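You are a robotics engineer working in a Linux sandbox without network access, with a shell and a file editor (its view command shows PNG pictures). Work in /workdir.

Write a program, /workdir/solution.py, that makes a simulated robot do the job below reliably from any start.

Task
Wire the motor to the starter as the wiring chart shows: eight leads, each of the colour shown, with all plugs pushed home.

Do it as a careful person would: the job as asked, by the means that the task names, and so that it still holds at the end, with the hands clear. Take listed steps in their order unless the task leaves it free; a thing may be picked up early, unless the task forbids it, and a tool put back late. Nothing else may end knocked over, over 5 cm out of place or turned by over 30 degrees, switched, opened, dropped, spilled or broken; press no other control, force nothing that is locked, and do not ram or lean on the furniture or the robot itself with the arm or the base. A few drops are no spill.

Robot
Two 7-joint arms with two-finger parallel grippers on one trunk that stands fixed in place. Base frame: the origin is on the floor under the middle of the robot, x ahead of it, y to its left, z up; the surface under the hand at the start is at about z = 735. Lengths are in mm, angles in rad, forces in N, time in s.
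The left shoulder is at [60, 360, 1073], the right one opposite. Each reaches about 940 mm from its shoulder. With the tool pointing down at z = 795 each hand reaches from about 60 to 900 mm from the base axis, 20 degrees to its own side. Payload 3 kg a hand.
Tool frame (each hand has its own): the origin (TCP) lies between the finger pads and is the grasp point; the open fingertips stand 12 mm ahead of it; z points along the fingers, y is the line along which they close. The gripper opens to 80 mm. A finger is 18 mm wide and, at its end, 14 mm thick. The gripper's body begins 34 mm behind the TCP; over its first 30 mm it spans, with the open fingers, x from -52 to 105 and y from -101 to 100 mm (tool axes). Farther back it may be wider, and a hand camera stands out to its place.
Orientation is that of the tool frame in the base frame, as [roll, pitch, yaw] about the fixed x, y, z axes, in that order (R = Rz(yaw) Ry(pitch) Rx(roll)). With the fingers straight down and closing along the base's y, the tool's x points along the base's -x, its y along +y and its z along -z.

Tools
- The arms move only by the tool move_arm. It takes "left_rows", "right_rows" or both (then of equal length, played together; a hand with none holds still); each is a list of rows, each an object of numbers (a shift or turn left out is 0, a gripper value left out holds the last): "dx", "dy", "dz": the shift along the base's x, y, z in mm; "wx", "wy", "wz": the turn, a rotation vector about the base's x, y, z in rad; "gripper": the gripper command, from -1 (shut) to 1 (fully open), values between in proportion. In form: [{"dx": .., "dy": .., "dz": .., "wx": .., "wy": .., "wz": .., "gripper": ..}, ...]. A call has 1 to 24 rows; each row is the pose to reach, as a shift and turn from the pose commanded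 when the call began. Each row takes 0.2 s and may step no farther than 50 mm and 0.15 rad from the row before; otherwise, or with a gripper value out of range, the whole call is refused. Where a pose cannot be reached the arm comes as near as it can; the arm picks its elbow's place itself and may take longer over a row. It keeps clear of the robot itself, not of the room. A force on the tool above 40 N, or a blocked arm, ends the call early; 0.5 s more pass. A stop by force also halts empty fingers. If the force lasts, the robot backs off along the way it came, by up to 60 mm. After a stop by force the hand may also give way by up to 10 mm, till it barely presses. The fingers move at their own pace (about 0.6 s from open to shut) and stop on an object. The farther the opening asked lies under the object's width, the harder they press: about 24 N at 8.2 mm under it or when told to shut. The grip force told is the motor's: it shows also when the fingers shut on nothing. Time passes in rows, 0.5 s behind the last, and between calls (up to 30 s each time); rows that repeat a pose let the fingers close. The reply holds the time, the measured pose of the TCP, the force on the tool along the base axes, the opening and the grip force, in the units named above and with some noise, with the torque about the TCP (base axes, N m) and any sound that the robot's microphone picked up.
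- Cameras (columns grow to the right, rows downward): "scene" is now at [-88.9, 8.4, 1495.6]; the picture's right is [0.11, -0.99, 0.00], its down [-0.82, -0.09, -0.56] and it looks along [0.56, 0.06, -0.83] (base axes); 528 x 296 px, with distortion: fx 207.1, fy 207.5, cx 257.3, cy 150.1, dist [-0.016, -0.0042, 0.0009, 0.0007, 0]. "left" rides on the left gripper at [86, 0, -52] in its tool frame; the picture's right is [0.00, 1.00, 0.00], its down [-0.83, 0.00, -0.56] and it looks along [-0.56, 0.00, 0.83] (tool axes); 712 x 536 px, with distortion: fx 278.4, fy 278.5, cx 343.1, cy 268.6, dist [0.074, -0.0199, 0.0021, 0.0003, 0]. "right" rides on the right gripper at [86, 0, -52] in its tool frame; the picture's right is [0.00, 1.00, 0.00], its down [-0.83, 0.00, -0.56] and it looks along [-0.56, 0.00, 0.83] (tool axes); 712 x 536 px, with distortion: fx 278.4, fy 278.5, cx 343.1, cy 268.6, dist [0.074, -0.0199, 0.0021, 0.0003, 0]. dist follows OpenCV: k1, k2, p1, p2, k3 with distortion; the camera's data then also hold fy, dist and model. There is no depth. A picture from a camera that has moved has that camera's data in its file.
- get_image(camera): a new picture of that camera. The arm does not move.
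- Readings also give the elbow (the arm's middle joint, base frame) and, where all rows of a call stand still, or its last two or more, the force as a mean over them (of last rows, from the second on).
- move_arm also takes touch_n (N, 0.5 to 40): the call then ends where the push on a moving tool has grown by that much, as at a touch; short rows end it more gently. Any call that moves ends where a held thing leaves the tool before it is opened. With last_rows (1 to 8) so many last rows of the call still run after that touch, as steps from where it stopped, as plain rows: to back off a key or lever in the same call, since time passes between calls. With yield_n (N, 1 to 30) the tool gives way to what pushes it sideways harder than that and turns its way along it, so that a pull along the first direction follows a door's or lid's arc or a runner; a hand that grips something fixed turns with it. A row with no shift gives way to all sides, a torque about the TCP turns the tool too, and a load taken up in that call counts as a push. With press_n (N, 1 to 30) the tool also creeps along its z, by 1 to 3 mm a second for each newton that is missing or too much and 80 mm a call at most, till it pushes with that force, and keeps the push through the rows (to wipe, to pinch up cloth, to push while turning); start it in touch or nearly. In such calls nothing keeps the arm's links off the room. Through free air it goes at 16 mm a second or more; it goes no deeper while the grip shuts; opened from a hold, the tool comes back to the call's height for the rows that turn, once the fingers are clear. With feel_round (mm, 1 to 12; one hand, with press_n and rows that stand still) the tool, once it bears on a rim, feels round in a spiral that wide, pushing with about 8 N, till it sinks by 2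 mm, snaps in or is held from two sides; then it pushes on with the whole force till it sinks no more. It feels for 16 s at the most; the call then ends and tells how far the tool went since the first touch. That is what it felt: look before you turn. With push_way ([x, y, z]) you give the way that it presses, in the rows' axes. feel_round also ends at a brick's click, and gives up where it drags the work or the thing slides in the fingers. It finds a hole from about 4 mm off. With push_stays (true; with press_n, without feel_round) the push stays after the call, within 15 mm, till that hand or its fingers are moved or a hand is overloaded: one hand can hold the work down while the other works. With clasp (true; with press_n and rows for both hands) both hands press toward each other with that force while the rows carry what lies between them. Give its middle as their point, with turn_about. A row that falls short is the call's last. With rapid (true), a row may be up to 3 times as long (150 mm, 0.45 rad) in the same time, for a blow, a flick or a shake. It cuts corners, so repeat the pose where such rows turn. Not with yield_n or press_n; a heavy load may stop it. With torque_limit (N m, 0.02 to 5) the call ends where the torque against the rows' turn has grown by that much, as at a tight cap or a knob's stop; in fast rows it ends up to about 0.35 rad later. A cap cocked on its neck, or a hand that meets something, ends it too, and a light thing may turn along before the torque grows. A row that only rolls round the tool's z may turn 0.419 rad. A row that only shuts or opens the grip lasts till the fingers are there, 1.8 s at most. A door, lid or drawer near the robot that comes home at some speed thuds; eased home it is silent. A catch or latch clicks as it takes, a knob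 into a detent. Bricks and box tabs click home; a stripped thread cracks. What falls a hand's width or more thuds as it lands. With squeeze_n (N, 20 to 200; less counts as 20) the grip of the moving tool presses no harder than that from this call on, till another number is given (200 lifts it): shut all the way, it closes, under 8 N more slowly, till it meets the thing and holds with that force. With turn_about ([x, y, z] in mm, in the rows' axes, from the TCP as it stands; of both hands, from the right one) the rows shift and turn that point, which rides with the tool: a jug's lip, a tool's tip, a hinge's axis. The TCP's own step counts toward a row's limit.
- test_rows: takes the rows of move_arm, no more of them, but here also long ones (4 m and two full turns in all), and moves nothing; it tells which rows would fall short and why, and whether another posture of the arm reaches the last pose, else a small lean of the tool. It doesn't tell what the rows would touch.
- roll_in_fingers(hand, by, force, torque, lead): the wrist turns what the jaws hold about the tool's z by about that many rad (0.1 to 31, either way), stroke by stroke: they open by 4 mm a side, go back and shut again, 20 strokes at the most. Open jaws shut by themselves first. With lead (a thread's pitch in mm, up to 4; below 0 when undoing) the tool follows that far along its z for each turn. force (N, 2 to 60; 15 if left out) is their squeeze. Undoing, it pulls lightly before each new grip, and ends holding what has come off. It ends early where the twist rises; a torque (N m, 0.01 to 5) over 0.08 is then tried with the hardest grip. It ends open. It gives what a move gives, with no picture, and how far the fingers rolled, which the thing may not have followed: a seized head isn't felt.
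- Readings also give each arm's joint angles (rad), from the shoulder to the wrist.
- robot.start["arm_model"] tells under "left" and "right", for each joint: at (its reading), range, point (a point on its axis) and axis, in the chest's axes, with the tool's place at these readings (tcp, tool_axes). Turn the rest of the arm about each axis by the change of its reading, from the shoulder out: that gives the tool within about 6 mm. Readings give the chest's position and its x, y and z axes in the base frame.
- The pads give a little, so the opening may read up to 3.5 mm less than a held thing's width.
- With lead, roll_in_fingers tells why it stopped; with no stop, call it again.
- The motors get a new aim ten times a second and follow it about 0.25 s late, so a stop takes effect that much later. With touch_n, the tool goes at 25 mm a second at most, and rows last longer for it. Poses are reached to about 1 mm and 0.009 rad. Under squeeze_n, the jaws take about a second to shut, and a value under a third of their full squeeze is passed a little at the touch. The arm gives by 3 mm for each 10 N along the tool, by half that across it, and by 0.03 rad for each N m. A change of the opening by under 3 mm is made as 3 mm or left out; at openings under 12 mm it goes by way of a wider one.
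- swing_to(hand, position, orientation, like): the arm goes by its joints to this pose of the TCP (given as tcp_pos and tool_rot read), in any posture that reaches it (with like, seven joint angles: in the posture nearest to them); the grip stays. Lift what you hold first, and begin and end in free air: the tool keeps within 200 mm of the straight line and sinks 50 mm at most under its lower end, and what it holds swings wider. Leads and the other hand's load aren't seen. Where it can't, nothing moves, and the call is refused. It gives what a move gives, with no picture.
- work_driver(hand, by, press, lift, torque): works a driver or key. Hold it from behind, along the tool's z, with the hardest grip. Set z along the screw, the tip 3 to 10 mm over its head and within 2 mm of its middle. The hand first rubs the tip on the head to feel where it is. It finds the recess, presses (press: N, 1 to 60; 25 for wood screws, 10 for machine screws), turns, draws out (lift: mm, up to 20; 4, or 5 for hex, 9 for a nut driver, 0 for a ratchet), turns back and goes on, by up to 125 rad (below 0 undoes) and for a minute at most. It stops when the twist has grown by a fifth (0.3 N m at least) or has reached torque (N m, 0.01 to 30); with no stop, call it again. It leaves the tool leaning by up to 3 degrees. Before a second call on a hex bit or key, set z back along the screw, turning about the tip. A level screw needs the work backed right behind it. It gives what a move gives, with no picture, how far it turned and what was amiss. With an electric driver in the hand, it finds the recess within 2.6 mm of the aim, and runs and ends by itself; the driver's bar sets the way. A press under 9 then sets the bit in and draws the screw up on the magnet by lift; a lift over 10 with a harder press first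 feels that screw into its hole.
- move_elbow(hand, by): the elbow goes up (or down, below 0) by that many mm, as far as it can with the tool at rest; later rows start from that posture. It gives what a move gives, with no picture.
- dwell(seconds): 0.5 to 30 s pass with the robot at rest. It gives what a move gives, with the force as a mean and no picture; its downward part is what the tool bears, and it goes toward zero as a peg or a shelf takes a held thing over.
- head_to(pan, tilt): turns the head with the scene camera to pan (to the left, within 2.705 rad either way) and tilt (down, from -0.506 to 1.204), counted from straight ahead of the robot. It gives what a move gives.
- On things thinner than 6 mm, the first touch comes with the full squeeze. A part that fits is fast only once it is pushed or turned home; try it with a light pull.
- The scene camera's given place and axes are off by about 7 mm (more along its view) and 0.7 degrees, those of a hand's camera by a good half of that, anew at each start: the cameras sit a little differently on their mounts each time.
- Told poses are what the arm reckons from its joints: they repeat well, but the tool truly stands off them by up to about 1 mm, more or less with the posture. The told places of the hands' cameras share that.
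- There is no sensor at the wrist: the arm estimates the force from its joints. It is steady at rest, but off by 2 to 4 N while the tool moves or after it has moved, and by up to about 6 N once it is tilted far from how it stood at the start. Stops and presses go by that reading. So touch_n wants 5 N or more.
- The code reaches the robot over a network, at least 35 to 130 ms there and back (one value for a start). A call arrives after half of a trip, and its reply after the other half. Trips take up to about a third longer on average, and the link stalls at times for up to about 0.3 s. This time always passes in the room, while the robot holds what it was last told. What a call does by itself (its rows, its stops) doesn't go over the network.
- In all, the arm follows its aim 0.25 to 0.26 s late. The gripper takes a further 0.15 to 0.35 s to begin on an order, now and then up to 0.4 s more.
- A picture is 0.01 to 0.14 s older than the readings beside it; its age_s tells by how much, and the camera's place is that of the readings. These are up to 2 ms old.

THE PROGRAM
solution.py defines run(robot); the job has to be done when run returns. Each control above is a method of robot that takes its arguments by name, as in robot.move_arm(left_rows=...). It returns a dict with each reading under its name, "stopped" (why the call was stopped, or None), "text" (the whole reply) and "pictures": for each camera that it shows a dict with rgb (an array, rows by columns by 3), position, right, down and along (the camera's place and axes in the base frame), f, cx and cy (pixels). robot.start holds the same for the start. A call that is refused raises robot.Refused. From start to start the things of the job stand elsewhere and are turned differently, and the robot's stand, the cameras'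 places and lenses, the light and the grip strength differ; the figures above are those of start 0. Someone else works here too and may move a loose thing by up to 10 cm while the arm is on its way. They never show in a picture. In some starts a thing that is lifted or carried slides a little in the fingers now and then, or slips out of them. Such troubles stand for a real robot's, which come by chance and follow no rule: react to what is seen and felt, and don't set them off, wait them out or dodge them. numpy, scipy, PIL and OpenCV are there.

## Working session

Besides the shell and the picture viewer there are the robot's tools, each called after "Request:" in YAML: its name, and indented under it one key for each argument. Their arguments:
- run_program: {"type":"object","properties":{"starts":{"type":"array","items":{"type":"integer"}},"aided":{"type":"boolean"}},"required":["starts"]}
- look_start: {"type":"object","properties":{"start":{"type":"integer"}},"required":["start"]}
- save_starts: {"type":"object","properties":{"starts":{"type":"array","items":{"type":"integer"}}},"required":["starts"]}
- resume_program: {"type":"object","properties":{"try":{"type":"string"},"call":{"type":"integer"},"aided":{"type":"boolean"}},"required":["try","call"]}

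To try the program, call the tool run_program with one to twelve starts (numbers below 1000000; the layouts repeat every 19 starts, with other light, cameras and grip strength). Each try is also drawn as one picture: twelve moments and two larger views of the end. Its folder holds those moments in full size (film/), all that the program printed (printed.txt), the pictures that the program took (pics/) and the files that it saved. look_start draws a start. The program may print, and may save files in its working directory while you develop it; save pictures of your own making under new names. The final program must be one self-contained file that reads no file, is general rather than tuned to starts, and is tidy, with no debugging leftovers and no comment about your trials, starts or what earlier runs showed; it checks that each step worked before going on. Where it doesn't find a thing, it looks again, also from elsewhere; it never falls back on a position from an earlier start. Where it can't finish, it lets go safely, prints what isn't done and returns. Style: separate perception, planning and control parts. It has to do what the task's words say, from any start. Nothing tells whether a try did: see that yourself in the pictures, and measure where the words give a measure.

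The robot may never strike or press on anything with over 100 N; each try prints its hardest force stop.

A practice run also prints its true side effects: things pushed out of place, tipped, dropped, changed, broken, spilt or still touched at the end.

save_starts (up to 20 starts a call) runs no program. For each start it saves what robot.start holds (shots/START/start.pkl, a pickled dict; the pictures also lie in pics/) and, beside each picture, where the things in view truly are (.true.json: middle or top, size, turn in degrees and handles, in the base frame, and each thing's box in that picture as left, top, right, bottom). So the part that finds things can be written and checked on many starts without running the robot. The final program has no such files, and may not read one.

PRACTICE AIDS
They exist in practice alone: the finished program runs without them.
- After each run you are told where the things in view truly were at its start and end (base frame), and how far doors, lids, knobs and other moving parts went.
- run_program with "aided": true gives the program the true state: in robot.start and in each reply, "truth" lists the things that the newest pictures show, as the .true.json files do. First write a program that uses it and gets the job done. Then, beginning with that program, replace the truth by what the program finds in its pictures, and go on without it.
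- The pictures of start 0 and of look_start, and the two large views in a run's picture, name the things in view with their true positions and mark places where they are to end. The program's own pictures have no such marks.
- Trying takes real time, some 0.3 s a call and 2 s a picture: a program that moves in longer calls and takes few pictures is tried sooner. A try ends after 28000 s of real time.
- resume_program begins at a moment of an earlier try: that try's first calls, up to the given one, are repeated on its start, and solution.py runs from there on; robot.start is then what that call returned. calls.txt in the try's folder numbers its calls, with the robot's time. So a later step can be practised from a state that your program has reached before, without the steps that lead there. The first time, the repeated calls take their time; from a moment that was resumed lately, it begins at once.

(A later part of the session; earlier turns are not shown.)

View /workdir/tmp/s0.png

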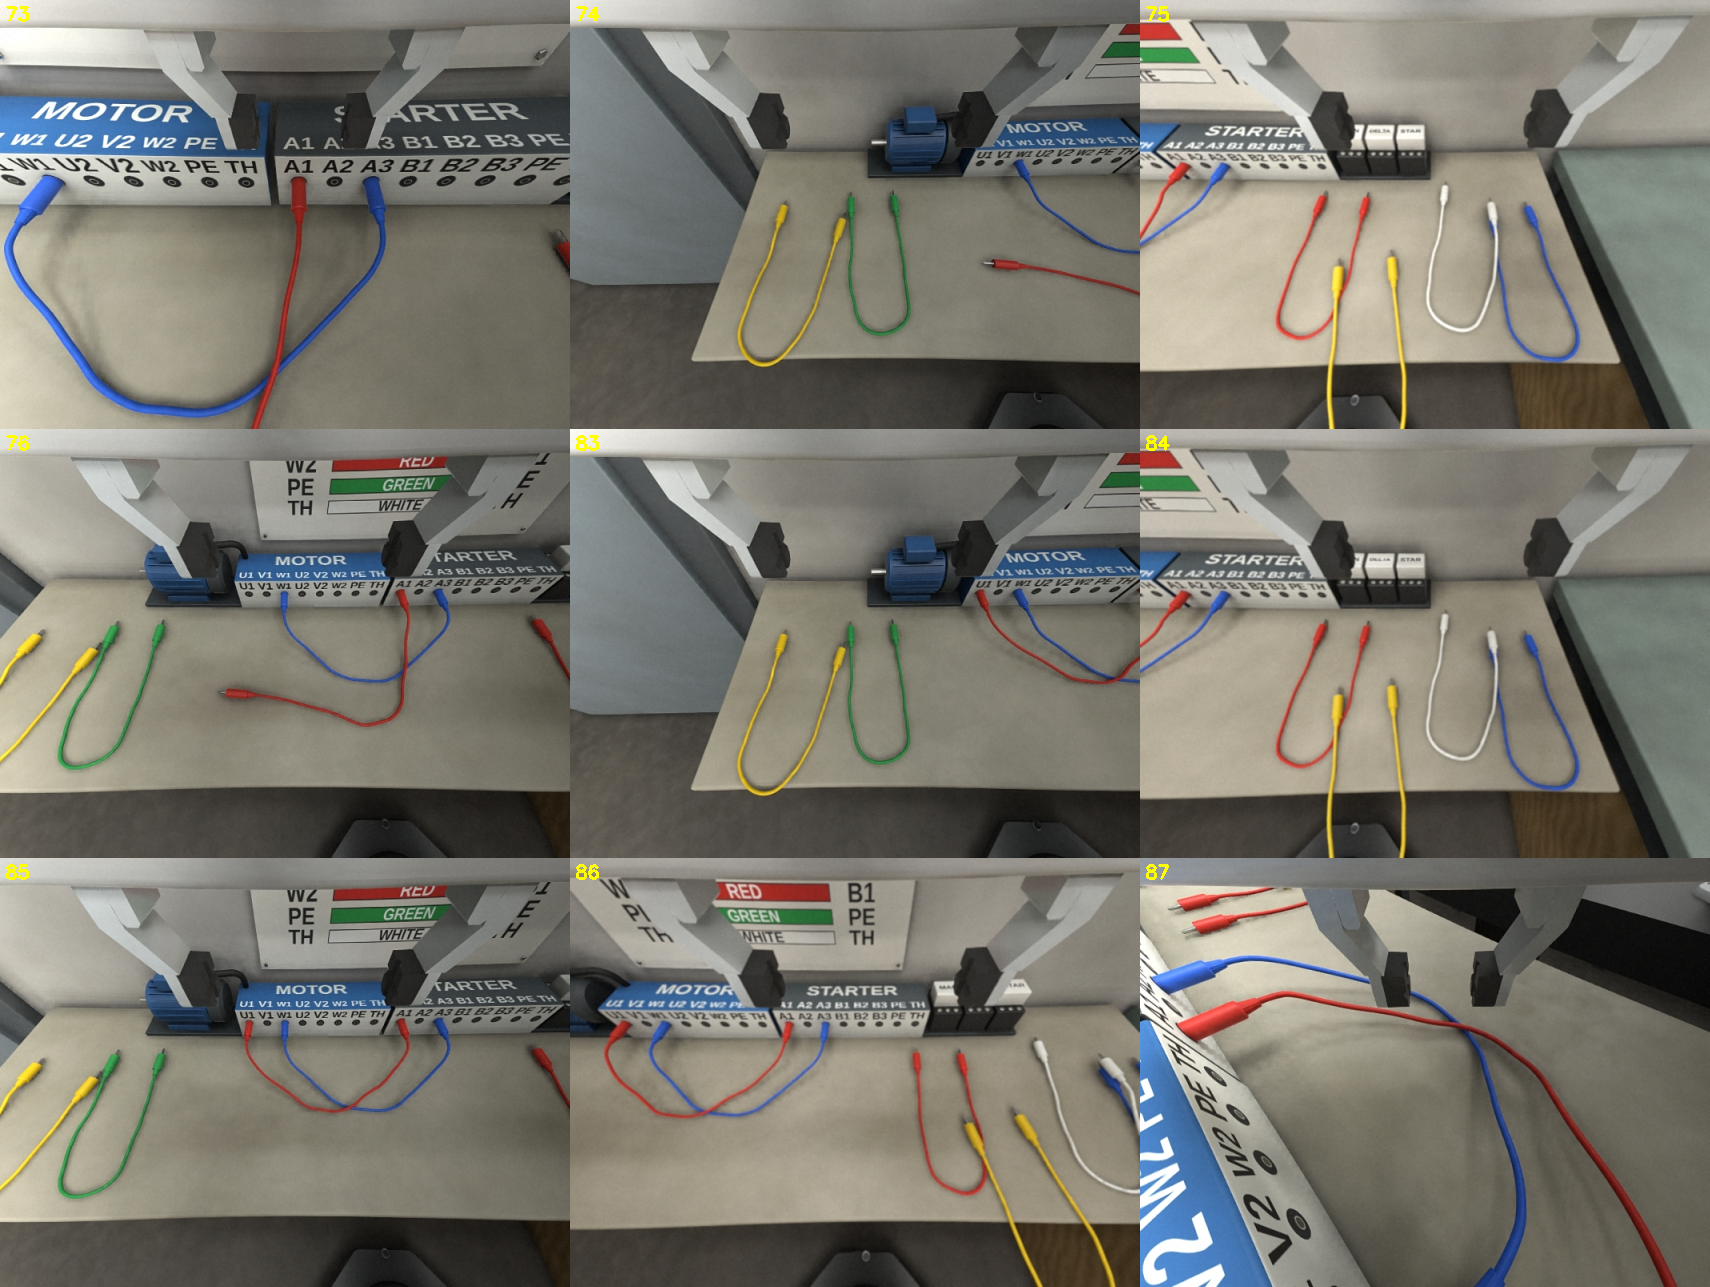

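```bash
cd /workdir && grep "^STEP\|^MISHAP\|^SURVEY\|^close\|^shut" runs/033_start57/dev.txt | sed "s/array//; s/[(']//g; s/MISHAP//" | sed -n '52,100p' | cut -c1-170; grep "^STEP" runs/033_start57/dev.txt | tail -3 | cut -c1-150;  grep "^SURVEY" runs/033_start57/dev.txt | tail -1; grep -c PIC runs/033_start57/dev.txt
```

```text
 a blue plug is no longer where it was
SURVEY [0, 1, 2, 8, 9, 10] [red, 2, 10.0), yellow, 1, 0.0), yellow, 1, 0.0), blue, 1, 27.0), blue, 1, 0.0), green, 2, 0.0), white, 2, 0.0)]
STEP -1 blue [-135.    0.    6.] y142 p0.0 s0.62 -> 4 [[-80.2, 112.7, 140. ])] cost 12.10
 a blue plug is no longer where it was
SURVEY [0, 1, 2, 8, 9, 10] [red, 2, 10.0), yellow, 1, 0.0), yellow, 1, 0.0), blue, 1, 29.0), blue, 1, 0.0), green, 2, 0.0), white, 2, 0.0)]
STEP 1 red [ -54.  -232.5    6. ] y-7 p0.0 s1.06 -> None [[-85.1, 547. ,  40. ])] cost 15.22
close red [ -57.6 -232.8    6. ] y-3 p0.0 s0.74 crowd 0.00 back 3.00 lean 0.00
shut 10.50 33.80
SURVEY [0, 1, 2, 8, 9, 10] [red, 2, 0.0), yellow, 2, 0.0), blue, 1, 28.0), blue, 1, 0.0), green, 2, 0.0), white, 2, 0.0)]
STEP 1 red [-75. 549.   6.] y0 p0.0 s1.15 -> 5 [[-80.2,  82.7, 140. ])] cost 0.00
close red [-80.6 548.5   6.9] y-1 p-5.5 s0.78 crowd 0.00 back 3.00 lean 0.00
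shut 10.80 33.80
SURVEY [0, 1, 2, 5, 8, 9, 10] [red, 1, 0.0), yellow, 2, 0.0), blue, 1, 29.0), blue, 1, 0.0), green, 2, 0.0), white, 2, 0.0)]
STEP 1 red [-196.5 -145.5    6. ] y-90 p0.0 s1.00 -> 11 [] cost 0.00
close red [-197.8 -145.1    6. ] y-88 p-0.0 s0.73 crowd 0.00 back 3.00 lean 0.00
shut 10.50 34.40
SURVEY [0, 1, 2, 5, 8, 9, 10, 11] [yellow, 2, 0.0), blue, 1, 29.0), blue, 1, 0.0), green, 2, 0.0), white, 2, 0.0)]
STEP -1 yellow [-160.5 -361.5    6. ] y-7 p0.0 s1.23 -> None [[ -85.6, -377. ,   40. ])] cost 4.66
close yellow [-164.9 -360.3    6. ] y-7 p-0.0 s0.64 crowd 0.00 back 3.00 lean 0.00
shut 10.50 34.20
SURVEY [0, 1, 2, 5, 8, 9, 10, 11] [yellow, 2, 0.0), blue, 1, 34.0), blue, 1, 0.0), green, 2, 0.0), white, 2, 0.0)]
STEP 1 blue [-139.5    7.5    6. ] y135 p0.0 s0.62 -> 4 [[-80.8, 111.6, 140. ])] cost 11.42
close blue [-133.9    4.3    6.9] y124 p-6.8 s0.30 crowd 0.11 back 3.00 lean 0.00
shut 2.70 34.60
 the fingers missed a blue plug
SURVEY [0, 1, 2, 5, 8, 9, 10, 11] [yellow, 2, 0.0), blue, 1, 29.0), green, 2, 0.0), white, 2, 0.0)]
STEP 1 green [-61.5 444.    6. ] y0 p0.0 s1.15 -> 6 [[-81. ,  51.6, 140. ])] cost 0.00
close green [-65.  445.5   6. ] y4 p0.0 s0.72 crowd 0.00 back 3.00 lean 0.00
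shut 10.50 33.80
SURVEY [0, 1, 2, 5, 6, 8, 9, 10, 11] [yellow, 2, 0.0), blue, 1, 32.0), green, 1, 0.0), white, 2, 0.0)]
STEP -1 green [-169.5 -193.5    6. ] y-82 p0.0 s1.06 -> 14 [] cost 0.00
close green [-170.5 -191.4    6. ] y-85 p-0.0 s0.70 crowd 0.00 back 3.00 lean 0.00
shut 10.50 33.80
SURVEY [0, 1, 2, 5, 6, 8, 9, 10, 11, 14] [yellow, 2, 0.0), blue, 1, 29.0), blue, 1, 0.0), white, 2, 0.0)]
STEP -1 blue [-106.5  -24.     6. ] y142 p0.0 s0.63 -> 4 [[-80.6, 111.5, 140. ])] cost 4.67
close blue [-112.6  -19.7    6.2] y127 p-4.1 s0.22 crowd 0.12 back 3.00 lean 0.00
shut 2.40 33.90
 the fingers missed a blue plug
SURVEY [0, 1, 2, 5, 6, 8, 9, 10, 11, 14] [yellow, 2, 0.0), blue, 1, 28.0), blue, 1, 0.0), white, 2, 0.0)]
STEP 1 blue [-103.5  -22.5    6. ] y135 p0.0 s0.65 -> 4 [[-79.9, 112.5, 140. ])] cost 6.38
close blue [-112.1  -20.7    6.2] y129 p-2.9 s0.21 crowd 0.16 back 3.00 lean 0.00
shut 2.10 34.60
 the fingers missed a blue plug
SURVEY [0, 1, 2, 5, 6, 8, 9, 10, 11, 14] [yellow, 2, 0.0), blue, 1, 13.0), blue, 1, 0.0), white, 2, 0.0)]
STEP -1 blue [-106.5  -25.5    6. ] y142 p0.0 s0.65 -> 4 [[-80.7, 111.6, 140. ])] cost 11.12
close blue [-109.2  -22.3    9.7] y128 p-9.5 s0.29 crowd 0.07 back 3.00 lean 0.00
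shut 2.10 34.40
 the fingers missed a blue plug
SURVEY [0, 1, 2, 5, 6, 8, 9, 10, 11, 14] [yellow, 2, 0.0), blue, 1, 30.0), blue, 1, 0.0), white, 2, 0.0)]
STEP -1 blue [-105.   -25.5    6. ] y142 p0.0 s0.66 -> 4 [array([-80.1, 112.3, 140. ])] cost 187.09
STEP -1 blue [-106.5  -25.5    6. ] y142 p0.0 s0.65 -> 4 [array([-80.3, 112.5, 140. ])] cost 191.13
STEP -1 blue [-105.   -25.5    6. ] y142 p0.0 s0.67 -> 4 [array([-80.2, 112.4, 140. ])] cost 195.08
SURVEY [0, 1, 2, 5, 6, 8, 9, 10, 11, 14] [('yellow', 2, 0.0), ('blue', 1, 21.0), ('blue', 1, 0.0), ('white', 2, 0.0)]
531
```

```bash
cd /workdir && wc -l src/*.py && cat src/40_plan.py
```

```text
   58 src/00_head.py
  311 src/10_view.py
  244 src/20_leads.py
   55 src/30_chart.py
  297 src/40_plan.py
  118 src/50_arm.py
  210 src/60_skills.py
   39 src/70_rig.py
  222 src/80_job.py
 1554 total
# ----------------------------------------------------------------------------- planning

HANG_HEIGHT = 450.0                 # a lead held by one end at this height hangs free of the table
MOST_NOD = 0.13                     # bent forward farther than this, the gripper would touch the boxes
MOST_LEAN = 0.28                    # and leaning back farther than this, the fingertips would
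FINGER_ROOM = patch(np.arange(-10, 11, 2.0), np.arange(10.5, 26, 1.5))


@dataclass(eq=False)
class Reach:
    """Where an arm gets to with its fingers down, or tilted so that its wrist is nearer to the shoulder."""
    side: int
    shoulder: np.ndarray
    HAND_LENGTH, NEAREST, FARTHEST = 230.0, 272.0, 798.0
    TILTS = np.radians(np.arange(0, 41, 5))

    def wrist(self, point, tilt=0.0):
        """The wrist's place as seen from the shoulder."""
        offset = point - self.shoulder
        return offset + self.HAND_LENGTH * (np.cos(tilt) * Z - np.sin(tilt) * unit(offset * (X + Y)))

    def strain(self, point, yaw=0.0, tilt=0.0):
        """0 for a pose well within reach, growing toward the limits, infinite beyond them."""
        wrist = self.wrist(point, tilt)
        distance, bearing = np.linalg.norm(wrist), np.arctan2(wrist[1], wrist[0])
        across_chest = -self.side * bearing > np.radians(65 if wrist[2] > 100 else 55)
        if not self.NEAREST < distance < self.FARTHEST or across_chest or abs(yaw - bearing) > np.radians(143):
            return np.inf
        return max(0.0, (distance - 640) / 160, (315 - distance) / 45) + tilt

    def least_tilt(self, point):
        distances = np.linalg.norm(self.wrist(point, self.TILTS[:, None]), axis=1)
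        return self.TILTS[min(np.sum(distances > self.FARTHEST - 20), len(self.TILTS) - 1)]

    def route_strain(self, route):
        """The strain of a route through the air that ends with the fingers down."""
        return max(self.strain(route[-1]), *(self.strain(point, tilt=self.least_tilt(point)) for point in route))

    def pose_at(self, point):
        return point, Rotation.from_rotvec(self.least_tilt(point) * unit(np.cross(point - self.shoulder, Z)))

    def within(self, point):
        """The place nearest to a point, and at its height, that the arm gets to with its fingers down."""
        wrist = self.wrist(point)
        limits = np.sqrt(np.maximum(np.array([self.NEAREST + 8, self.FARTHEST]) ** 2 - wrist[2] ** 2, 0))
        out = np.linalg.norm(wrist[:2])
        return point + wrist * (X + Y) * (np.clip(out, *limits) / out - 1)


@dataclass
class Grip:
    """Where the fingers close, and how the hand is turned and leans back."""
    place: np.ndarray
    yaw: float
    lean: float = 0.0
    cost: float = 0.0

    @property
    def axes(self):
        return hand_axes(self.yaw, self.lean)

    def clears(self, panel):
        return panel.distance(self.place + self.axes.apply(HAND_OUTLINE)).min() > 1.5


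@dataclass
class Step:
    """A hand takes a plug (with none: a cable) to a socket or, with no socket, to a spot on the table.

    With a route, it lifts the whole lead up to far_end and lays it down along that route on its way.
    Should that go wrong, the lead is laid aside along way_out.
    """
    cost: float
    side: int
    plug: Plug
    grip: Grip
    socket: int = None
    route: list = field(default_factory=list)
    far_end: np.ndarray = None
    way_out: list = None

    @property
    def sockets(self):
        """The sockets whose plugs the step moves."""
        return {self.socket, self.plug and self.plug.socket} - {None}


GRIP_CHOICES = sorted((0.1 * (back - 3) + 2 * abs(turn) + 2 * lean, back, turn, lean) for back in range(3, 10)
                      for turn in np.radians(np.arange(-26, 27, 2)) for lean in np.radians([0, 8]))


def plan_grip(plug, reach, panel):
    """The grip nearest to a plug's middle and direction that the arm can take, or None."""
    for cost, back, turn, lean in GRIP_CHOICES:
        grip = Grip(plug.at(-back), wrap(plug.yaw + turn), lean)
        grip.cost = cost + reach.strain(grip.place, grip.yaw)
        if np.isfinite(grip.cost) and grip.clears(panel):
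            return grip
    return None


def holding_pose(held, tip, yaw):
    """The hand's pose that holds a plug level, in this direction, with its pin's tip at this place."""
    axes = hand_axes(yaw) * hand_axes(held.yaw, min(held.pitch, MOST_NOD)).inv()
    return tip - axes.apply(held.at(PIN_TIP)), axes


def crowding(table, grip):
    """The share of the fingers' room that other things take up."""
    return float(np.mean(table.sample(table.taken, laid_out(FINGER_ROOM, grip.place, grip.yaw)) > 0.5))


def clearest_entry(table, plug, grip):
    """The shift along the cable to where the fingers have most room to come down behind a plug."""
    return min((-back * heading(plug.yaw) for back in (20, 30, 40, 50)),
               key=lambda shift: crowding(table, replace(grip, place=grip.place + shift)))


def handedness(lead, plug):
    """1 if the cable curves off to the plug's right, so that it is the lead's left plug; else -1."""
    return 1 if (lead.course.mean(axis=0) - plug.middle[:2]) @ heading(plug.yaw + np.pi / 2)[:2] < 0 else -1


def far_end(lead, grip):
    return max(lead.course[[0, -1]], key=lambda end: np.linalg.norm(end - grip.place[:2]))


def landing(socket):
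    """Where a half-wired lead's other plug is laid: before its socket, beyond the loops of wired leads."""
    return np.array([-200.0, 0.85 * socket[1], 0.0])


def wiring_route(socket, other):
    """Brings the held plug to its socket and leaves the hanging one at the other socket's landing."""
    (x, y, _), way = socket, np.sign(other[1] - socket[1])
    return [np.array(p) for p in ((-152.0, y + way * 205, HANG_HEIGHT), (-152, y + way * 195, 385),
                                  (-155, y + way * 60, 250), (x - 80, y, 140))]


def parking_route(panel, y, hand, distance=85.0):
    """Lays the lead out as a U that opens toward the wall, with the held plug this far before the boxes."""
    front = panel.distance(y * Y)
    return [np.array(p) + front * X for p in ((-30, y - hand * 72, HANG_HEIGHT), (-35, y - hand * 72, 385),
                                              (-150, y - hand * 50, 230), (-125, y, 110), (-distance, y, 40))]


def lies_before(lead, left, right):
    """Whether a lead lies where the loop between two sockets will come."""
    y = np.append(lead.course[:, 1], [plug.middle[1] for plug in lead.plugs])
    return np.any((y < left[1] + 40) & (y > right[1] - 40))


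def cheapest(steps):
    return min((step for step in steps if np.isfinite(step.cost)), key=lambda step: step.cost, default=None)


class Planner:
    """Chooses the next step from what lies on the table.

    A wired lead loops over the table in front of its sockets, so leads that lie there are first
    put aside. Leads are taken from the top, and each is finished before the next is begun.
    """

    def __init__(self, wires, reaches, panel, top):
        self.wires, self.reaches, self.panel, self.top = wires, reaches, panel, top
        self.colours = {socket: wire.colour for wire in wires for socket in (wire.motor, wire.starter)}
        self.plugged = set()
        self.failures = []

    def open_sockets(self, wire):
        return [socket for socket in (wire.motor, wire.starter) if socket not in self.plugged]

    def leads_on(self, table):
        """The leads on the table that still have a loose plug."""
        leads = []
        for colour in COLOURS:
            sockets = {socket for socket, wanted in self.colours.items() if wanted == colour}
            outlets = self.panel.sockets[list(sockets & self.plugged)]
            leads += find_leads(table, self.top, colour, len(sockets - self.plugged), outlets)
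        return leads

    def seated_plug(self, socket):
        box = self.panel.box_of(socket)
        return Plug(self.colours[socket], box.place(SOCKETS[socket] - BODY_FRONT * X), box.yaw, socket=socket)

    def nearest_side(self, socket):
        return min(self.reaches, key=lambda reach: np.linalg.norm(reach.wrist(self.panel.sockets[socket]))).side

    def reseating_step(self, socket):
        """The step that pulls a plug out and pushes it in again."""
        grip = Grip(landing(self.panel.sockets[socket]), 0.0)
        return Step(0.0, self.nearest_side(socket), self.seated_plug(socket), grip, socket)

    def grip_cost(self, table, lead, grip, side):
        failed = sum(4 if step.side == side else 2.5 for step in self.failures
                     if np.linalg.norm(step.grip.place - grip.place) < 20)
        return grip.cost + min(30 * crowding(table, grip), 2.0) + failed + 8 * (lead.covered > 1) + 0.05 * lead.covered

    def plug_grips(self, table, lead):
        for plug in lead.plugs:
            for reach in self.reaches:
                if grip := plan_grip(plug, reach, self.panel):
                    doubt = 3 * max(0.0, 1 - plug.score)
                    yield self.grip_cost(table, lead, grip, reach.side) + doubt, plug, grip, reach

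    def finishing_steps(self, table, leads, wire):
        """Steps that plug in the second end of a half-wired lead."""
        socket, = self.open_sockets(wire)
        target, outlet = self.panel.sockets[[socket, wire.motor + wire.starter - socket]] - 20 * X
        for lead in leads:
            if lead.colour == wire.colour and len(lead.plugs) == 1 \
                    and np.linalg.norm(lead.course[40:] - outlet[:2], axis=1).min() < 45:
                for cost, plug, grip, reach in self.plug_grips(table, replace(lead, covered=0.0)):
                    yield Step(cost + reach.strain(target), reach.side, plug, grip, socket)

    def relaying_steps(self, wire):
        """Steps that pull out a half-wired lead's first plug and lay the lead anew."""
        empty, = self.open_sockets(wire)
        plug = self.seated_plug(wire.motor + wire.starter - empty)
        for reach in self.reaches:
            for first, second in ((plug.socket, empty), (empty, plug.socket)):
                ends = self.panel.sockets[[first, second]]
                cost = 8 + reach.strain(plug.middle) + self.wiring_strain(reach, *ends) + 0.5 * (second == empty)
                yield Step(cost, reach.side, plug, Grip(plug.middle, plug.yaw), first, wiring_route(*ends),
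                           landing(self.panel.sockets[empty]))

    def wiring_strain(self, reach, socket, other):
        """How hard it is for one arm to begin a wire at this socket, and for either to finish it."""
        finish = min(max(r.strain(landing(other)), r.strain(other - 15 * X)) for r in self.reaches)
        return reach.route_strain(wiring_route(socket, other) + [socket - 15 * X]) + min(finish, 3.0)

    def starting_steps(self, table, lead, wire):
        for cost, plug, grip, reach in self.plug_grips(table, lead):
            for first, second, hand in ((wire.motor, wire.starter, 1), (wire.starter, wire.motor, -1)):
                ends = self.panel.sockets[[first, second]]
                total = cost + self.wiring_strain(reach, *ends) + 1.5 * (hand != handedness(lead, plug))
                yield Step(total, reach.side, plug, grip, first, wiring_route(*ends), far_end(lead, grip))

    def way_aside(self, table, colour, others, reach, hand, distance=85.0):
        """The cost and route of laying a lead where the other leads leave most room at the table's side."""
        edge = self.top.left if reach.side > 0 else -self.top.right
        choices = []
        for middle in reach.side * np.arange(max(edge - (85 if hand == reach.side else 115), 330), 325, -10):
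            route = parking_route(self.panel, middle + 36 * hand, hand, distance)
            overlap = sum(np.mean(np.abs(other.course[:, 1] - middle) < 65) * (4 if other.colour == colour else 1)
                          for other in others)
            room = min(30 * crowding(table, Grip(route[-1], 0.0)), 2.0)
            choices.append((reach.route_strain(route) + overlap + room - abs(middle) / 1000, route))
        return min(choices, key=lambda choice: choice[0])

    def parking_steps(self, table, lead, others):
        for cost, plug, grip, reach in self.plug_grips(table, lead):
            toll, route = self.way_aside(table, lead.colour, others, reach, handedness(lead, plug))
            yield Step(cost + toll, reach.side, plug, grip, None, route, far_end(lead, grip))

    def freeing_steps(self, table, lead, others):
        """Steps that take a lead by its cable and lay it aside, for when its plugs cannot be had."""
        for reach in self.reaches:
            toll, route = self.way_aside(table, lead.colour, others, reach, reach.side, 140.0)
            for k in range(2, 60, 2):
                x, y = lead.course[k - 2] - lead.course[k + 2]
                grip = Grip(np.append(lead.course[k], 4.0), np.arctan2(y, x), cost=12 + 0.1 * k)
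                if grip.clears(self.panel) and self.top.bears(grip.place, 10):
                    cost = self.grip_cost(table, lead, grip, reach.side) + reach.strain(grip.place, grip.yaw)
                    yield Step(cost + toll, reach.side, None, grip, None, route, far_end(lead, grip))

    def clearing_step(self, table, lead, leads):
        others = [other for other in leads if other is not lead]
        return cheapest([*self.parking_steps(table, lead, others), *self.freeing_steps(table, lead, others)])

    def best_step(self, table, leads, last_resort):
        for wire in self.wires:
            if len(self.open_sockets(wire)) == 1:
                steps = list(self.finishing_steps(table, leads, wire))
                return cheapest(steps + list(self.relaying_steps(wire)) if steps or last_resort else steps)
        clearing = {lead: self.clearing_step(table, lead, leads) for lead in leads}
        choices = []
        for wire in filter(self.open_sockets, self.wires):
            ends = self.panel.sockets[[wire.motor, wire.starter]]
            for lead in (lead for lead in leads if lead.colour == wire.colour):
                in_way = [other for other in leads if other is not lead and lies_before(other, *ends)]
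                choices += [replace(step, cost=step.cost + 3 + 2 * len(in_way))
                            for step in map(clearing.get, in_way or [lead]) if step and (in_way or not step.plug)]
                if not in_way:
                    choices += self.starting_steps(table, lead, wire)
        return cheapest(choices)

    def next_step(self, table, last_resort):
        """The cheapest step that brings the job on, or None. As a last resort, work may be undone."""
        leads = self.leads_on(table)
        note("SURVEY", sorted(self.plugged), [(l.colour, len(l.plugs), l.covered) for l in leads])  #DEV
        step = self.best_step(table, leads, last_resort)
        if step and step.plug and step.route:
            reach = next(reach for reach in self.reaches if reach.side == step.side)
            others = [lead for lead in leads if step.plug not in lead.plugs]
            _, step.way_out = self.way_aside(table, step.plug.colour, others, reach, step.side)
        return step
```

```bash
cd /workdir && cat src/80_job.py && cat src/20_leads.py
```

```text
# ----------------------------------------------------------------------------- the job

SEARCH_PITCH = np.radians(25)
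SEARCH_POSES = ((1, 60.0), (-1, 60.0), (1, 250.0), (-1, -150.0))    # this or the other hand, y in the base frame
CALIBRATION_POSES = ((-170, 110, 150, 0, 10, 0), (-100, 110, 60, 0, 0, 0), (-130, 160, 90, -25, 0, 0),
                     (-130, 80, 90, 25, 0, 0), (-110, 110, 140, 0, -20, 0), (-140, 110, 130, 0, 0, 18),
                     (-140, 110, 130, 0, 0, -18), (-28, 127, 121, 0, 0, 0))   # x, y, z, yaw, pitch, roll
MOST_STEPS, MOST_HARD_STOPS = 70, 6


class Job:
    def __init__(self, robot):
        self.rig = Rig(robot)
        self.panel = None
        self.planner = None
        self.home = set()
        self.steps = 0

    def call(self, side):
        """Sends the other hand out of the way and gives this one."""
        hand, other = self.rig.arms[::side]
        other.withdraw()
        return hand

    # getting to know the bench

    def find_boxes(self, side):
        """For each box, the rough frame in which it stands as in SOCKETS."""
        for looking_side, y in SEARCH_POSES:
            hand = self.call(looking_side * side)
            place = hand.calibration.to_bench([380, y, TABLE_HEIGHT + 215])
            hand.move(place, hand_axes(pitch=SEARCH_PITCH), opening=80)
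            if frames := find_socket_rows(View(hand.picture(), Calibration())):
                return np.array(frames) + TABLE_HEIGHT * np.append(Z, 0)
        raise Mishap("the sockets were not found")

    def calibrate_hand(self, side, own):
        """Calibrates a hand's camera on the box on its side, in that box's frame; gives the box."""
        for shift in (0, 25, -20):
            frames = self.find_boxes(side)
            hand = self.call(side)
            hand.calibration = Calibration(bench=frames[own])
            pictures = []
            for x, y, z, *angles in CALIBRATION_POSES:
                hand.move([x, side * (y - shift), z], hand_axes(*np.radians(angles)), opening=80)
                pictures.append(hand.picture())
            fitted = calibrate(pictures, frames, own)
            note("cal", hand.name, fitted and (fitted.mount[:3], np.degrees(fitted.mount[3:]), fitted.bench[:3], np.degrees(fitted.bench[3])))  #DEV
            if fitted:
                hand.calibration = replace(fitted, gains=white_balance(View(pictures[0], fitted), BOXES[own]))
                return Box(BOXES[own], View(pictures[-1], hand.calibration))
        raise Mishap(f"the {hand.name} camera could not be calibrated")

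    def calibrate_hands(self):
        """Calibrates both hands and brings them and the boxes into the bench frame."""
        boxes = self.calibrate_hand(1, 0), self.calibrate_hand(-1, 1)
        x, y, _, yaw = bench_frame([hand.calibration.bench for hand in self.rig.arms])
        for hand, box in zip(self.rig.arms, boxes):
            own = hand.calibration
            hand.calibration = replace(own, bench=np.array([x, y, own.bench[2], yaw]))
            box.put(hand.calibration.to_bench(own.to_base(box.middle)), own.bench[3] - yaw)
            note("boxpose", box.pose[:2], np.degrees(box.yaw))  #DEV
        self.panel = Panel(*boxes)

    def find_lost_boxes(self):
        for side, box in ((1, self.panel.motor), (-1, self.panel.starter)):
            for across in (0, 70, -70):
                if box.lost:
                    hand = self.call(side)
                    hand.move(box.middle + [-200, across, 180], hand_axes(pitch=SEARCH_PITCH), opening=80)
                    box.search(hand.view())

    def read_wires(self):
        for side, x, z in ((1, -60, 345), (-1, -60, 345), (1, -100, 355), (-1, -30, 335)):
            hand = self.call(side)
            hand.move([x, 0, z], hand_axes(pitch=np.radians(45)), opening=80)
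            wires = read_chart(hand.view(), self.panel.motor, self.panel.starter)
            hand.move([-130, side * 150, 300], hand_axes())
            note("chart", wires and [(w.colour, w.motor, w.starter) for w in wires])  #DEV
            if wires:
                return wires
        return None

    def overview(self, shift=0.0):
        """Pictures of the whole table, each hand looking at its own half."""
        views = []
        for hand in self.rig.arms:
            if hand.twisted:
                self.call(hand.side).untwist()
        for y in (420.0, 150.0):
            places = {hand: hand.reach.within(np.array([-190.0, hand.side * y + shift, 245])) for hand in self.rig.arms}
            self.rig.play({hand.name: hand.rows([(place, hand_axes())], opening=80) for hand, place in places.items()})
            views += [hand.view() for hand in self.rig.arms]
        return views

    def set_up(self):
        for _ in range(2):
            self.calibrate_hands()
            if wires := self.read_wires():
                reaches = [hand.reach for hand in self.rig.arms]
                self.planner = Planner(wires, reaches, self.panel, find_table_top(self.overview()))
                return
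        raise Mishap("the chart could not be read")

    # wiring

    def choose_step(self):
        """Looks the table over, from elsewhere again if need be, until a step is found."""
        for shift in (0.0, 60.0, -60.0):
            table = TableMap(self.overview(shift), self.panel, (-400, 0), (-660, 660))
            if step := self.planner.next_step(table, last_resort=shift < 0):
                note("STEP", step.side, show(step.plug) if step.plug else step.grip, "->", step.socket, step.route[-1:] , "cost", step.cost)  #DEV
                return step
        raise Mishap("no lead that is still needed was found within reach")

    def check(self, side, socket):
        """Notes whether a socket has a plug and whether that is home; one that stands out is pressed in."""
        hand, box = self.call(side), self.panel.box_of(socket)
        self.home.discard(socket)
        try:
            for tolerance in (SNUG, HOME_TOLERANCE, np.inf):
                seen = hand.inspect(box, socket, self.planner.colours[socket])
                if seen is None:
                    self.planner.plugged.discard(socket)
                    return
                self.planner.plugged.add(socket)
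                if seen[1] < tolerance:
                    break
                hand.press_home(*seen)
            if seen[1] < HOME_TOLERANCE:
                self.home.add(socket)
        except Mishap as mishap:
            print(f"Socket {socket + 1} from the left could not be checked: {mishap}.")
            note("MISHAP check", mishap)  #DEV
            hand.let_go(max(hand.gap, 16))
            self.find_lost_boxes()

    def pick_up(self, hand, step):
        if step.plug is None:
            hand.take_cable(step.grip)
        elif step.plug.socket is None:
            hand.take(step.plug, step.grip, self.panel, self.planner.top)
        else:
            hand.unplug(self.panel.box_of(step.plug.socket), step.plug.socket, step.plug.colour)

    def carry_out(self, hand, step):
        self.pick_up(hand, step)
        if step.route:
            hand.lay(step.far_end, step.route)
        else:
            hand.lift()
        if step.socket is None:
            hand.put_down()
        else:
            hand.plug_in(self.panel.box_of(step.socket), step.socket)
            self.planner.plugged.add(step.socket)

    def recover(self, hand, step):
        """Frees the hand after a mishap: a whole lead is laid aside, a second plug is put back."""
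        if hand.held:
            hand.rise(105)
            with suppress(Mishap):
                if step.way_out:
                    hand.lay(hand.position - 120 * X, step.way_out)
                else:
                    hand.go([(step.grip.place + 100 * Z, step.grip.axes)], step=20)
        if hand.held or step.plug is None:
            hand.put_down()
        else:
            hand.let_go(max(hand.gap, 16))
        self.find_lost_boxes()

    def attempt(self, step):
        """Carries a step out as far as it goes and looks at what has come of it."""
        self.steps += 1
        if self.steps > MOST_STEPS or self.rig.hard_stops > MOST_HARD_STOPS:
            raise Mishap("too many steps have gone wrong")
        hand = self.call(step.side)
        try:
            self.carry_out(hand, step)
        except Mishap as mishap:
            print(f"Trying again: {mishap}.")
            note("MISHAP", mishap)  #DEV
            self.planner.failures.append(step)
            self.recover(hand, step)
        for socket in step.sockets:
            self.check(step.side, socket)

    def wire_up(self):
        """Takes step after step until every socket has a plug."""
        while len(self.planner.plugged) < len(SOCKETS):
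            self.attempt(self.choose_step())

    def check_all(self):
        """Looks at every plug once more and seats anew those that stand out."""
        for socket in sorted(self.planner.plugged):
            step = self.planner.reseating_step(socket)
            self.check(step.side, socket)
            if socket in self.planner.plugged - self.home:
                self.attempt(step)

    def run(self):
        try:
            self.set_up()
            for _ in range(3):
                self.wire_up()
                self.check_all()
                if len(self.home) == len(SOCKETS):
                    break
        except (Mishap, self.rig.robot.Refused) as trouble:
            print(f"Giving up: {trouble}.")
        for hand in self.rig.arms:
            if hand.held:
                hand.put_down()
            hand.withdraw()
        missing = [socket + 1 for socket in range(len(SOCKETS)) if socket not in self.home]
        print(f"Not done: no plug is home in sockets {missing}, counted from the left." if missing
              else "All eight leads are wired as the chart shows, with all plugs home.")


def run(robot):
    Job(robot).run()
# ----------------------------------------------------------------------------- perception: leads

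@dataclass(eq=False)
class Plug:
    colour: str
    middle: np.ndarray
    yaw: float
    pitch: float = 0.0
    score: float = 1.0
    socket: int = None

    def at(self, along):
        return self.middle + along * heading(self.yaw, self.pitch)

    def moved(self, turn, shift):
        """The same plug after a turn about the origin and a shift."""
        x, y, z = turn.apply(heading(self.yaw, self.pitch))
        return Plug(self.colour, turn.apply(self.middle) + shift, np.arctan2(y, x), np.arcsin(z), self.score)


@dataclass(eq=False)
class Lead:
    """A cable's course on the table with its loose plugs; covered is the length under other leads."""
    colour: str
    plugs: list
    course: np.ndarray
    covered: float


class TableMap:
    """The strength of each lead colour over a part of the table, as seen from above."""
    STEP = 1.5

    def __init__(self, views, panel, x_range, y_range):
        self.corner = np.array([x_range[1], y_range[1], 5.0])
        self.grid = plane_grid(self.corner, -Y, -X, (y_range[1] - y_range[0], x_range[1] - x_range[0]), self.STEP)
        self.open = panel.distance(self.grid) > 6
        strengths, distances = zip(*map(self.measure, views))
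        nearest = np.argmin(distances, axis=0)
        self.seen = np.isfinite(np.min(distances, axis=0))
        self.strength = {c: np.choose(nearest, [s[c] for s in strengths]) for c in COLOURS}
        self.anywhere = {c: np.max([s[c] for s in strengths], axis=0) for c in COLOURS}
        self.taken = np.max(list(self.strength.values()), axis=0)

    def measure(self, view):
        """Each colour's strength against its surroundings, and how far from the camera it was seen."""
        seen = view.shows_past_fingers(self.grid) & self.open
        rgb = view.sample("rgb", view.project(self.grid))
        ground = cv2.medianBlur(np.clip(rgb, 0, 255).astype(np.uint8), 35).astype(np.float32)
        strength = {}
        for colour in COLOURS:
            behind = cv2.dilate(ground, np.ones((15, 15))) if colour == "white" else ground
            excess = np.maximum(colour_excess(rgb, colour) - colour_excess(behind, colour), 0)
            share = np.minimum(1.4 * excess / (cv2.dilate(excess, np.ones((5, 5))) + 1), 1)
            contrast = colour_strength(rgb, colour) - colour_strength(behind, colour)
            strength[colour] = np.clip(contrast, 0, 1) * share * seen
        strength["white"] *= np.clip(2 - 5.7 * (brightest(rgb) - dimmest(rgb)) / (brightest(rgb) + 20), 0, 1)
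        return strength, np.where(seen, np.linalg.norm(self.grid - view.origin, axis=2), np.inf)

    def sample(self, layer, points, outside=0.0):
        cells = (self.corner[:2] - np.asarray(points)[..., :2]) / self.STEP
        return interpolate(layer, cells[..., ::-1], borderValue=outside)


@dataclass
class TableTop:
    """Where the table's front, left and right edges are."""
    front: float
    left: float
    right: float

    def bears(self, points, margin=0.0):
        x, y = points[..., 0], points[..., 1]
        return (x > self.front + margin) & (y < self.left - margin) & (y > self.right + margin)


def find_table_top(views):
    """Finds the edges as the first sharp drop in brightness on the way out from the sockets."""
    def edge(start, outward, sideways, length):
        grid = plane_grid(start, outward, sideways, (length, 150), 2.0)
        view = min(views, key=lambda v: np.linalg.norm(v.origin - grid.mean(axis=(0, 1))))
        profile = np.median(np.log(view.sample("grey", view.project(grid)) + 10), axis=0)
        profile = ndimage.median_filter(profile, 21, mode="nearest")
        drop = profile[:-4] - profile[4:]
        return start + outward * 2.0 * (np.argmax(drop > 0.5 * drop.max()) + 3)

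    return TableTop(np.median([edge(np.array([-150.0, y, 0]), -X, Y, 230)[0] for y in (-500, -220, 70, 350)]),
                    edge(np.array([-200.0, 420, 0]), Y, X, 300)[1], edge(np.array([-200.0, -420, 0]), -Y, X, 300)[1])


def patch(alongs, acrosses):
    """Points (along, across) on both sides of a plug's axis."""
    return np.array([(a, side * c) for a in alongs for c in acrosses for side in (1, -1)], np.float32)


def laid_out(points, middles, yaw):
    """Where points given as (along, across) lie for plugs with these middles."""
    return np.asarray(middles)[..., None, :2] + points @ np.array([heading(yaw)[:2], heading(yaw + np.pi / 2)[:2]])


PLUG_PATTERN = ((1.0, patch(range(-11, 12, 4), (1.5, 4))),       # the body
                (0.3, patch((-16, -21, -27, -34), (0.7,))),      # boot and cable
                (-0.5, patch(range(-10, 14, 6), (9.5,))),        # free room beside the body,
                (-0.3, patch((19, 24), (1.5, 4.5))),             # ahead of it
                (-0.3, patch((-22, -28, -34), (6,))))            # and beside the boot


def find_plugs(table, top, colour, most):
    """The best matches, at most so many, for a loose plug of this colour."""
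    strength = table.strength[colour]
    bulk = cv2.blur(strength, (7, 7)).ravel()
    likely = np.flatnonzero((bulk > 0.42) & top.bears(table.grid, -5).ravel())
    places = table.grid.reshape(-1, 3)[likely[np.argsort(-bulk[likely])[:2000]]]
    if not len(places):
        return []
    yaws = np.radians(np.arange(-180, 180, 7.5))
    scores = np.array([sum(weight * table.sample(strength, laid_out(points, places, yaw)).mean(axis=1)
                           for weight, points in PLUG_PATTERN) for yaw in yaws])
    best, turn = scores.max(axis=0), scores.argmax(axis=0)
    plugs = []
    while len(plugs) < most and best.max() > 0.6:
        k = best.argmax()
        plugs.append(Plug(colour, np.append(places[k, :2], PLUG_RADIUS), yaws[turn[k]], score=best[k]))
        for along in (-22, -11, 0, 11):
            best[np.linalg.norm(places - plugs[-1].at(along), axis=1) < 9] = 0
    return plugs


PLUG_OUTLINE = np.array(                                          # along, radius, angle from the side
    [(s, PLUG_RADIUS, a) for s in np.linspace(-11, 11, 7) for a in (0, 180)]
    + [(s, r, a) for s, r in ((-18.6, 4.0), (-21, 3.6), (-23.4, 3.2)) for a in (0, 180)]
    + [(BODY_FRONT, PLUG_RADIUS, a) for a in range(30, 151, 15)]
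    + [(BODY_REAR, PLUG_RADIUS, a) for a in (-20, -32, -44, -136, -148, -160)])
PLUG_RIM = np.array([(BODY_REAR + 0.3, PLUG_RADIUS, a) for a in range(40, 141, 10)])
OUTLINE_BIAS = {"yellow": -0.35, "white": 0.85}                   # how much farther out a seated plug looks


def edge_contrast(view, layer, outline, poses, margin):
    """How well the outlines of plugs at poses (x, y, z, yaw, pitch), seen from behind, lie on edges."""
    axes = heading(poses[:, 3], poses[:, 4]).T
    sides = unit(np.cross(axes, view.origin - poses[:, :3]))
    along, radius, angle = outline.T[:, :, None]
    outward = np.cos(np.radians(angle)) * sides[:, None] + np.sin(np.radians(angle)) * np.cross(sides, axes)[:, None]
    middles = poses[:, None, :3] + along * axes[:, None]
    inner, outer = (view.sample(layer, view.project(middles + (radius + k) * outward)) for k in (-margin, margin))
    return np.tanh((inner - outer) / 0.6).mean(axis=1)


def fit_plug(views, guess, spread, rim_weight=0.0):
    """Refines a plug's pose on its outline; spread (x, y, z, yaw, pitch) tells how far it may be off."""
    generator = np.random.default_rng(0)
    prior = np.append(guess.middle, [guess.yaw, guess.pitch])
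    elite = prior + spread * generator.standard_normal((400, 5))
    for margin in (2.0, 1.6, 1.2, 0.9, 0.7, 0.6, 0.6, 0.6, 0.6):
        deviations = elite - elite.mean(axis=0)
        poses = elite.mean(axis=0) + 1.3 * generator.standard_normal((500, len(elite))) @ deviations / len(elite) ** 0.5
        contrast = np.mean([edge_contrast(view, guess.colour, PLUG_OUTLINE, poses, margin) for view in views], axis=0)
        if rim_weight:
            contrast += rim_weight * edge_contrast(views[0], "light", PLUG_RIM, poses, margin)
        elite = poses[np.argsort(0.01 * np.sum(((poses - prior) / spread) ** 2, axis=1) - contrast)[:40]]
    pose = elite.mean(axis=0)
    return Plug(guess.colour, pose[:3], pose[3], pose[4], score=contrast.max())


def fit_held_plug(view, earlier, guess):
    """A held plug's pose, seen before two backgrounds; it sits as gripped unless it has clearly slid or tipped."""
    for layer in (guess.colour, "light"):
        view.dim_to(earlier, layer)
    slid = max((fit_plug([view], replace(guess, pitch=guess.pitch + tip), np.array([3, 2, 2, 0.015, 0.08]), 0.3)
                for tip in (-0.1, 0.0, 0.1)), key=lambda plug: plug.score)
    tipped = abs(slid.pitch - guess.pitch) > (0.07 if guess.colour == "white" else 0.045)
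    if tipped or np.ptp(view.project([guess.middle, slid.middle])[:, 1]) > 4:
        return slid
    return fit_plug([view], guess, np.array([1, 2, 0.7, 0.015, 0.02]), 0.3)


def fit_lying_plug(views, guess):
    """A loose plug's pose; it counts as lying flat unless the pictures clearly show otherwise."""
    raised = fit_plug(views, guess, np.array([4, 3, 2.5, 0.1, 0.1]))
    if raised.middle[2] > PLUG_RADIUS + 1.6 or abs(raised.pitch) > 0.05:
        return raised
    flat = Plug(guess.colour, np.append(raised.middle[:2], PLUG_RADIUS), raised.yaw)
    return fit_plug(views, flat, np.array([2, 2, 1e-3, 0.05, 1e-4]))


def fit_seated_plug(view, colour, box, socket):
    """The plug in a socket and how far it stands out from home, or None if none is seen there."""
    home = Plug(colour, box.place(SOCKETS[socket] - BODY_FRONT * X), box.yaw)
    plug = fit_plug([view], replace(home, middle=home.at(-2)), np.array([4, 0.5, 0.3, 0.015, 0.015]))
    out = (home.middle - plug.middle) @ heading(box.yaw) - OUTLINE_BIAS.get(colour, 0.0)
    note("seated", socket, show(plug), "out", out)  #DEV
    return (plug, out) if plug.score > (0.65 if colour == "white" else 0.45) else None


def trace_cable(table, plug):
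    """Follows the cable from a plug's boot over its length, by a beam search that shuns sharp bends."""
    step, width = 4.0, 250
    own = np.maximum(table.strength[plug.colour], 0.75 * table.anywhere[plug.colour])
    reward = np.where(table.seen, np.maximum(own, 0.3 * table.taken), 0.3).astype(np.float32)
    bends = np.radians([0, 4, -4, 9, -9, 16, -16, 26, -26])
    yaws, scores = plug.yaw + np.pi + np.radians([-8.0, 0, 8]), np.zeros(3)
    courses = np.tile(plug.at(BOOT_END)[:2], (3, 1, 1))
    for _ in range(int((CABLE_LENGTH - 10) / step)):
        turned = (yaws[:, None] + bends).ravel()
        points = np.repeat(courses[:, -1], len(bends), axis=0) + step * np.stack([np.cos(turned), np.sin(turned)], 1)
        totals = (scores[:, None] - 3.0 * bends ** 2).ravel() + table.sample(reward, points, outside=0.3)
        order = np.argsort(-totals)
        cells = np.round(np.column_stack([points / 1.5, turned / 0.12])[order]) @ [1e7, 1e3, 1]
        kept = order[np.sort(np.unique(cells, return_index=True)[1])[:width]]
        courses = np.concatenate([courses[kept // len(bends)], points[kept, None]], axis=1)
        yaws, scores = turned[kept], totals[kept]
    return courses[0]


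def covered_length(table, colour, course):
    """How much of a cable lies under leads of other colours."""
    parts = np.linspace(0, 1, 4, endpoint=False)[:, None]
    steps = np.diff(course, axis=0)
    points = (course[:-1, None] + parts * steps[:, None]).reshape(-1, 2)
    normals = np.repeat(unit(steps) @ [[0, 1], [-1, 0]], len(parts), axis=0)
    own = np.max([table.sample(table.strength[colour], points + k * normals) for k in (-1.5, 0, 1.5)], axis=0)
    others = np.max([table.sample(table.strength[c], points) for c in COLOURS if c != colour], axis=0)
    return float(np.sum((others > own + 0.2) & (own < 0.4)))


def find_leads(table, top, colour, loose, outlets):
    """The loose and half-wired leads of a colour, given how many plugs are loose and where the others are."""
    def seated(plug):
        return any(plug.middle[0] > x - 60 and abs(plug.middle[1] - y) < 25 for x, y, _ in outlets)

    plugs = [plug for plug in find_plugs(table, top, colour, loose + len(outlets)) if not seated(plug)][:loose]
    courses = {plug: trace_cable(table, plug) for plug in plugs}

    def miss(a, b):
        tail = np.array([b.at(along)[:2] for along in np.arange(-70, 0, 4.0)])
        return np.linalg.norm(tail - courses[a][-1], axis=1).min()

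    groups = []
    for a, b in sorted(permutations(plugs, 2), key=lambda pair: miss(*pair) + 0.2 * miss(*pair[::-1])):
        if miss(a, b) < 25 and a in plugs and b in plugs:
            groups.append([a, b])
            plugs = [plug for plug in plugs if plug not in (a, b)]
    return [Lead(colour, group, courses[group[0]], covered_length(table, colour, courses[group[0]]))
            for group in groups + [[plug] for plug in plugs]]
```

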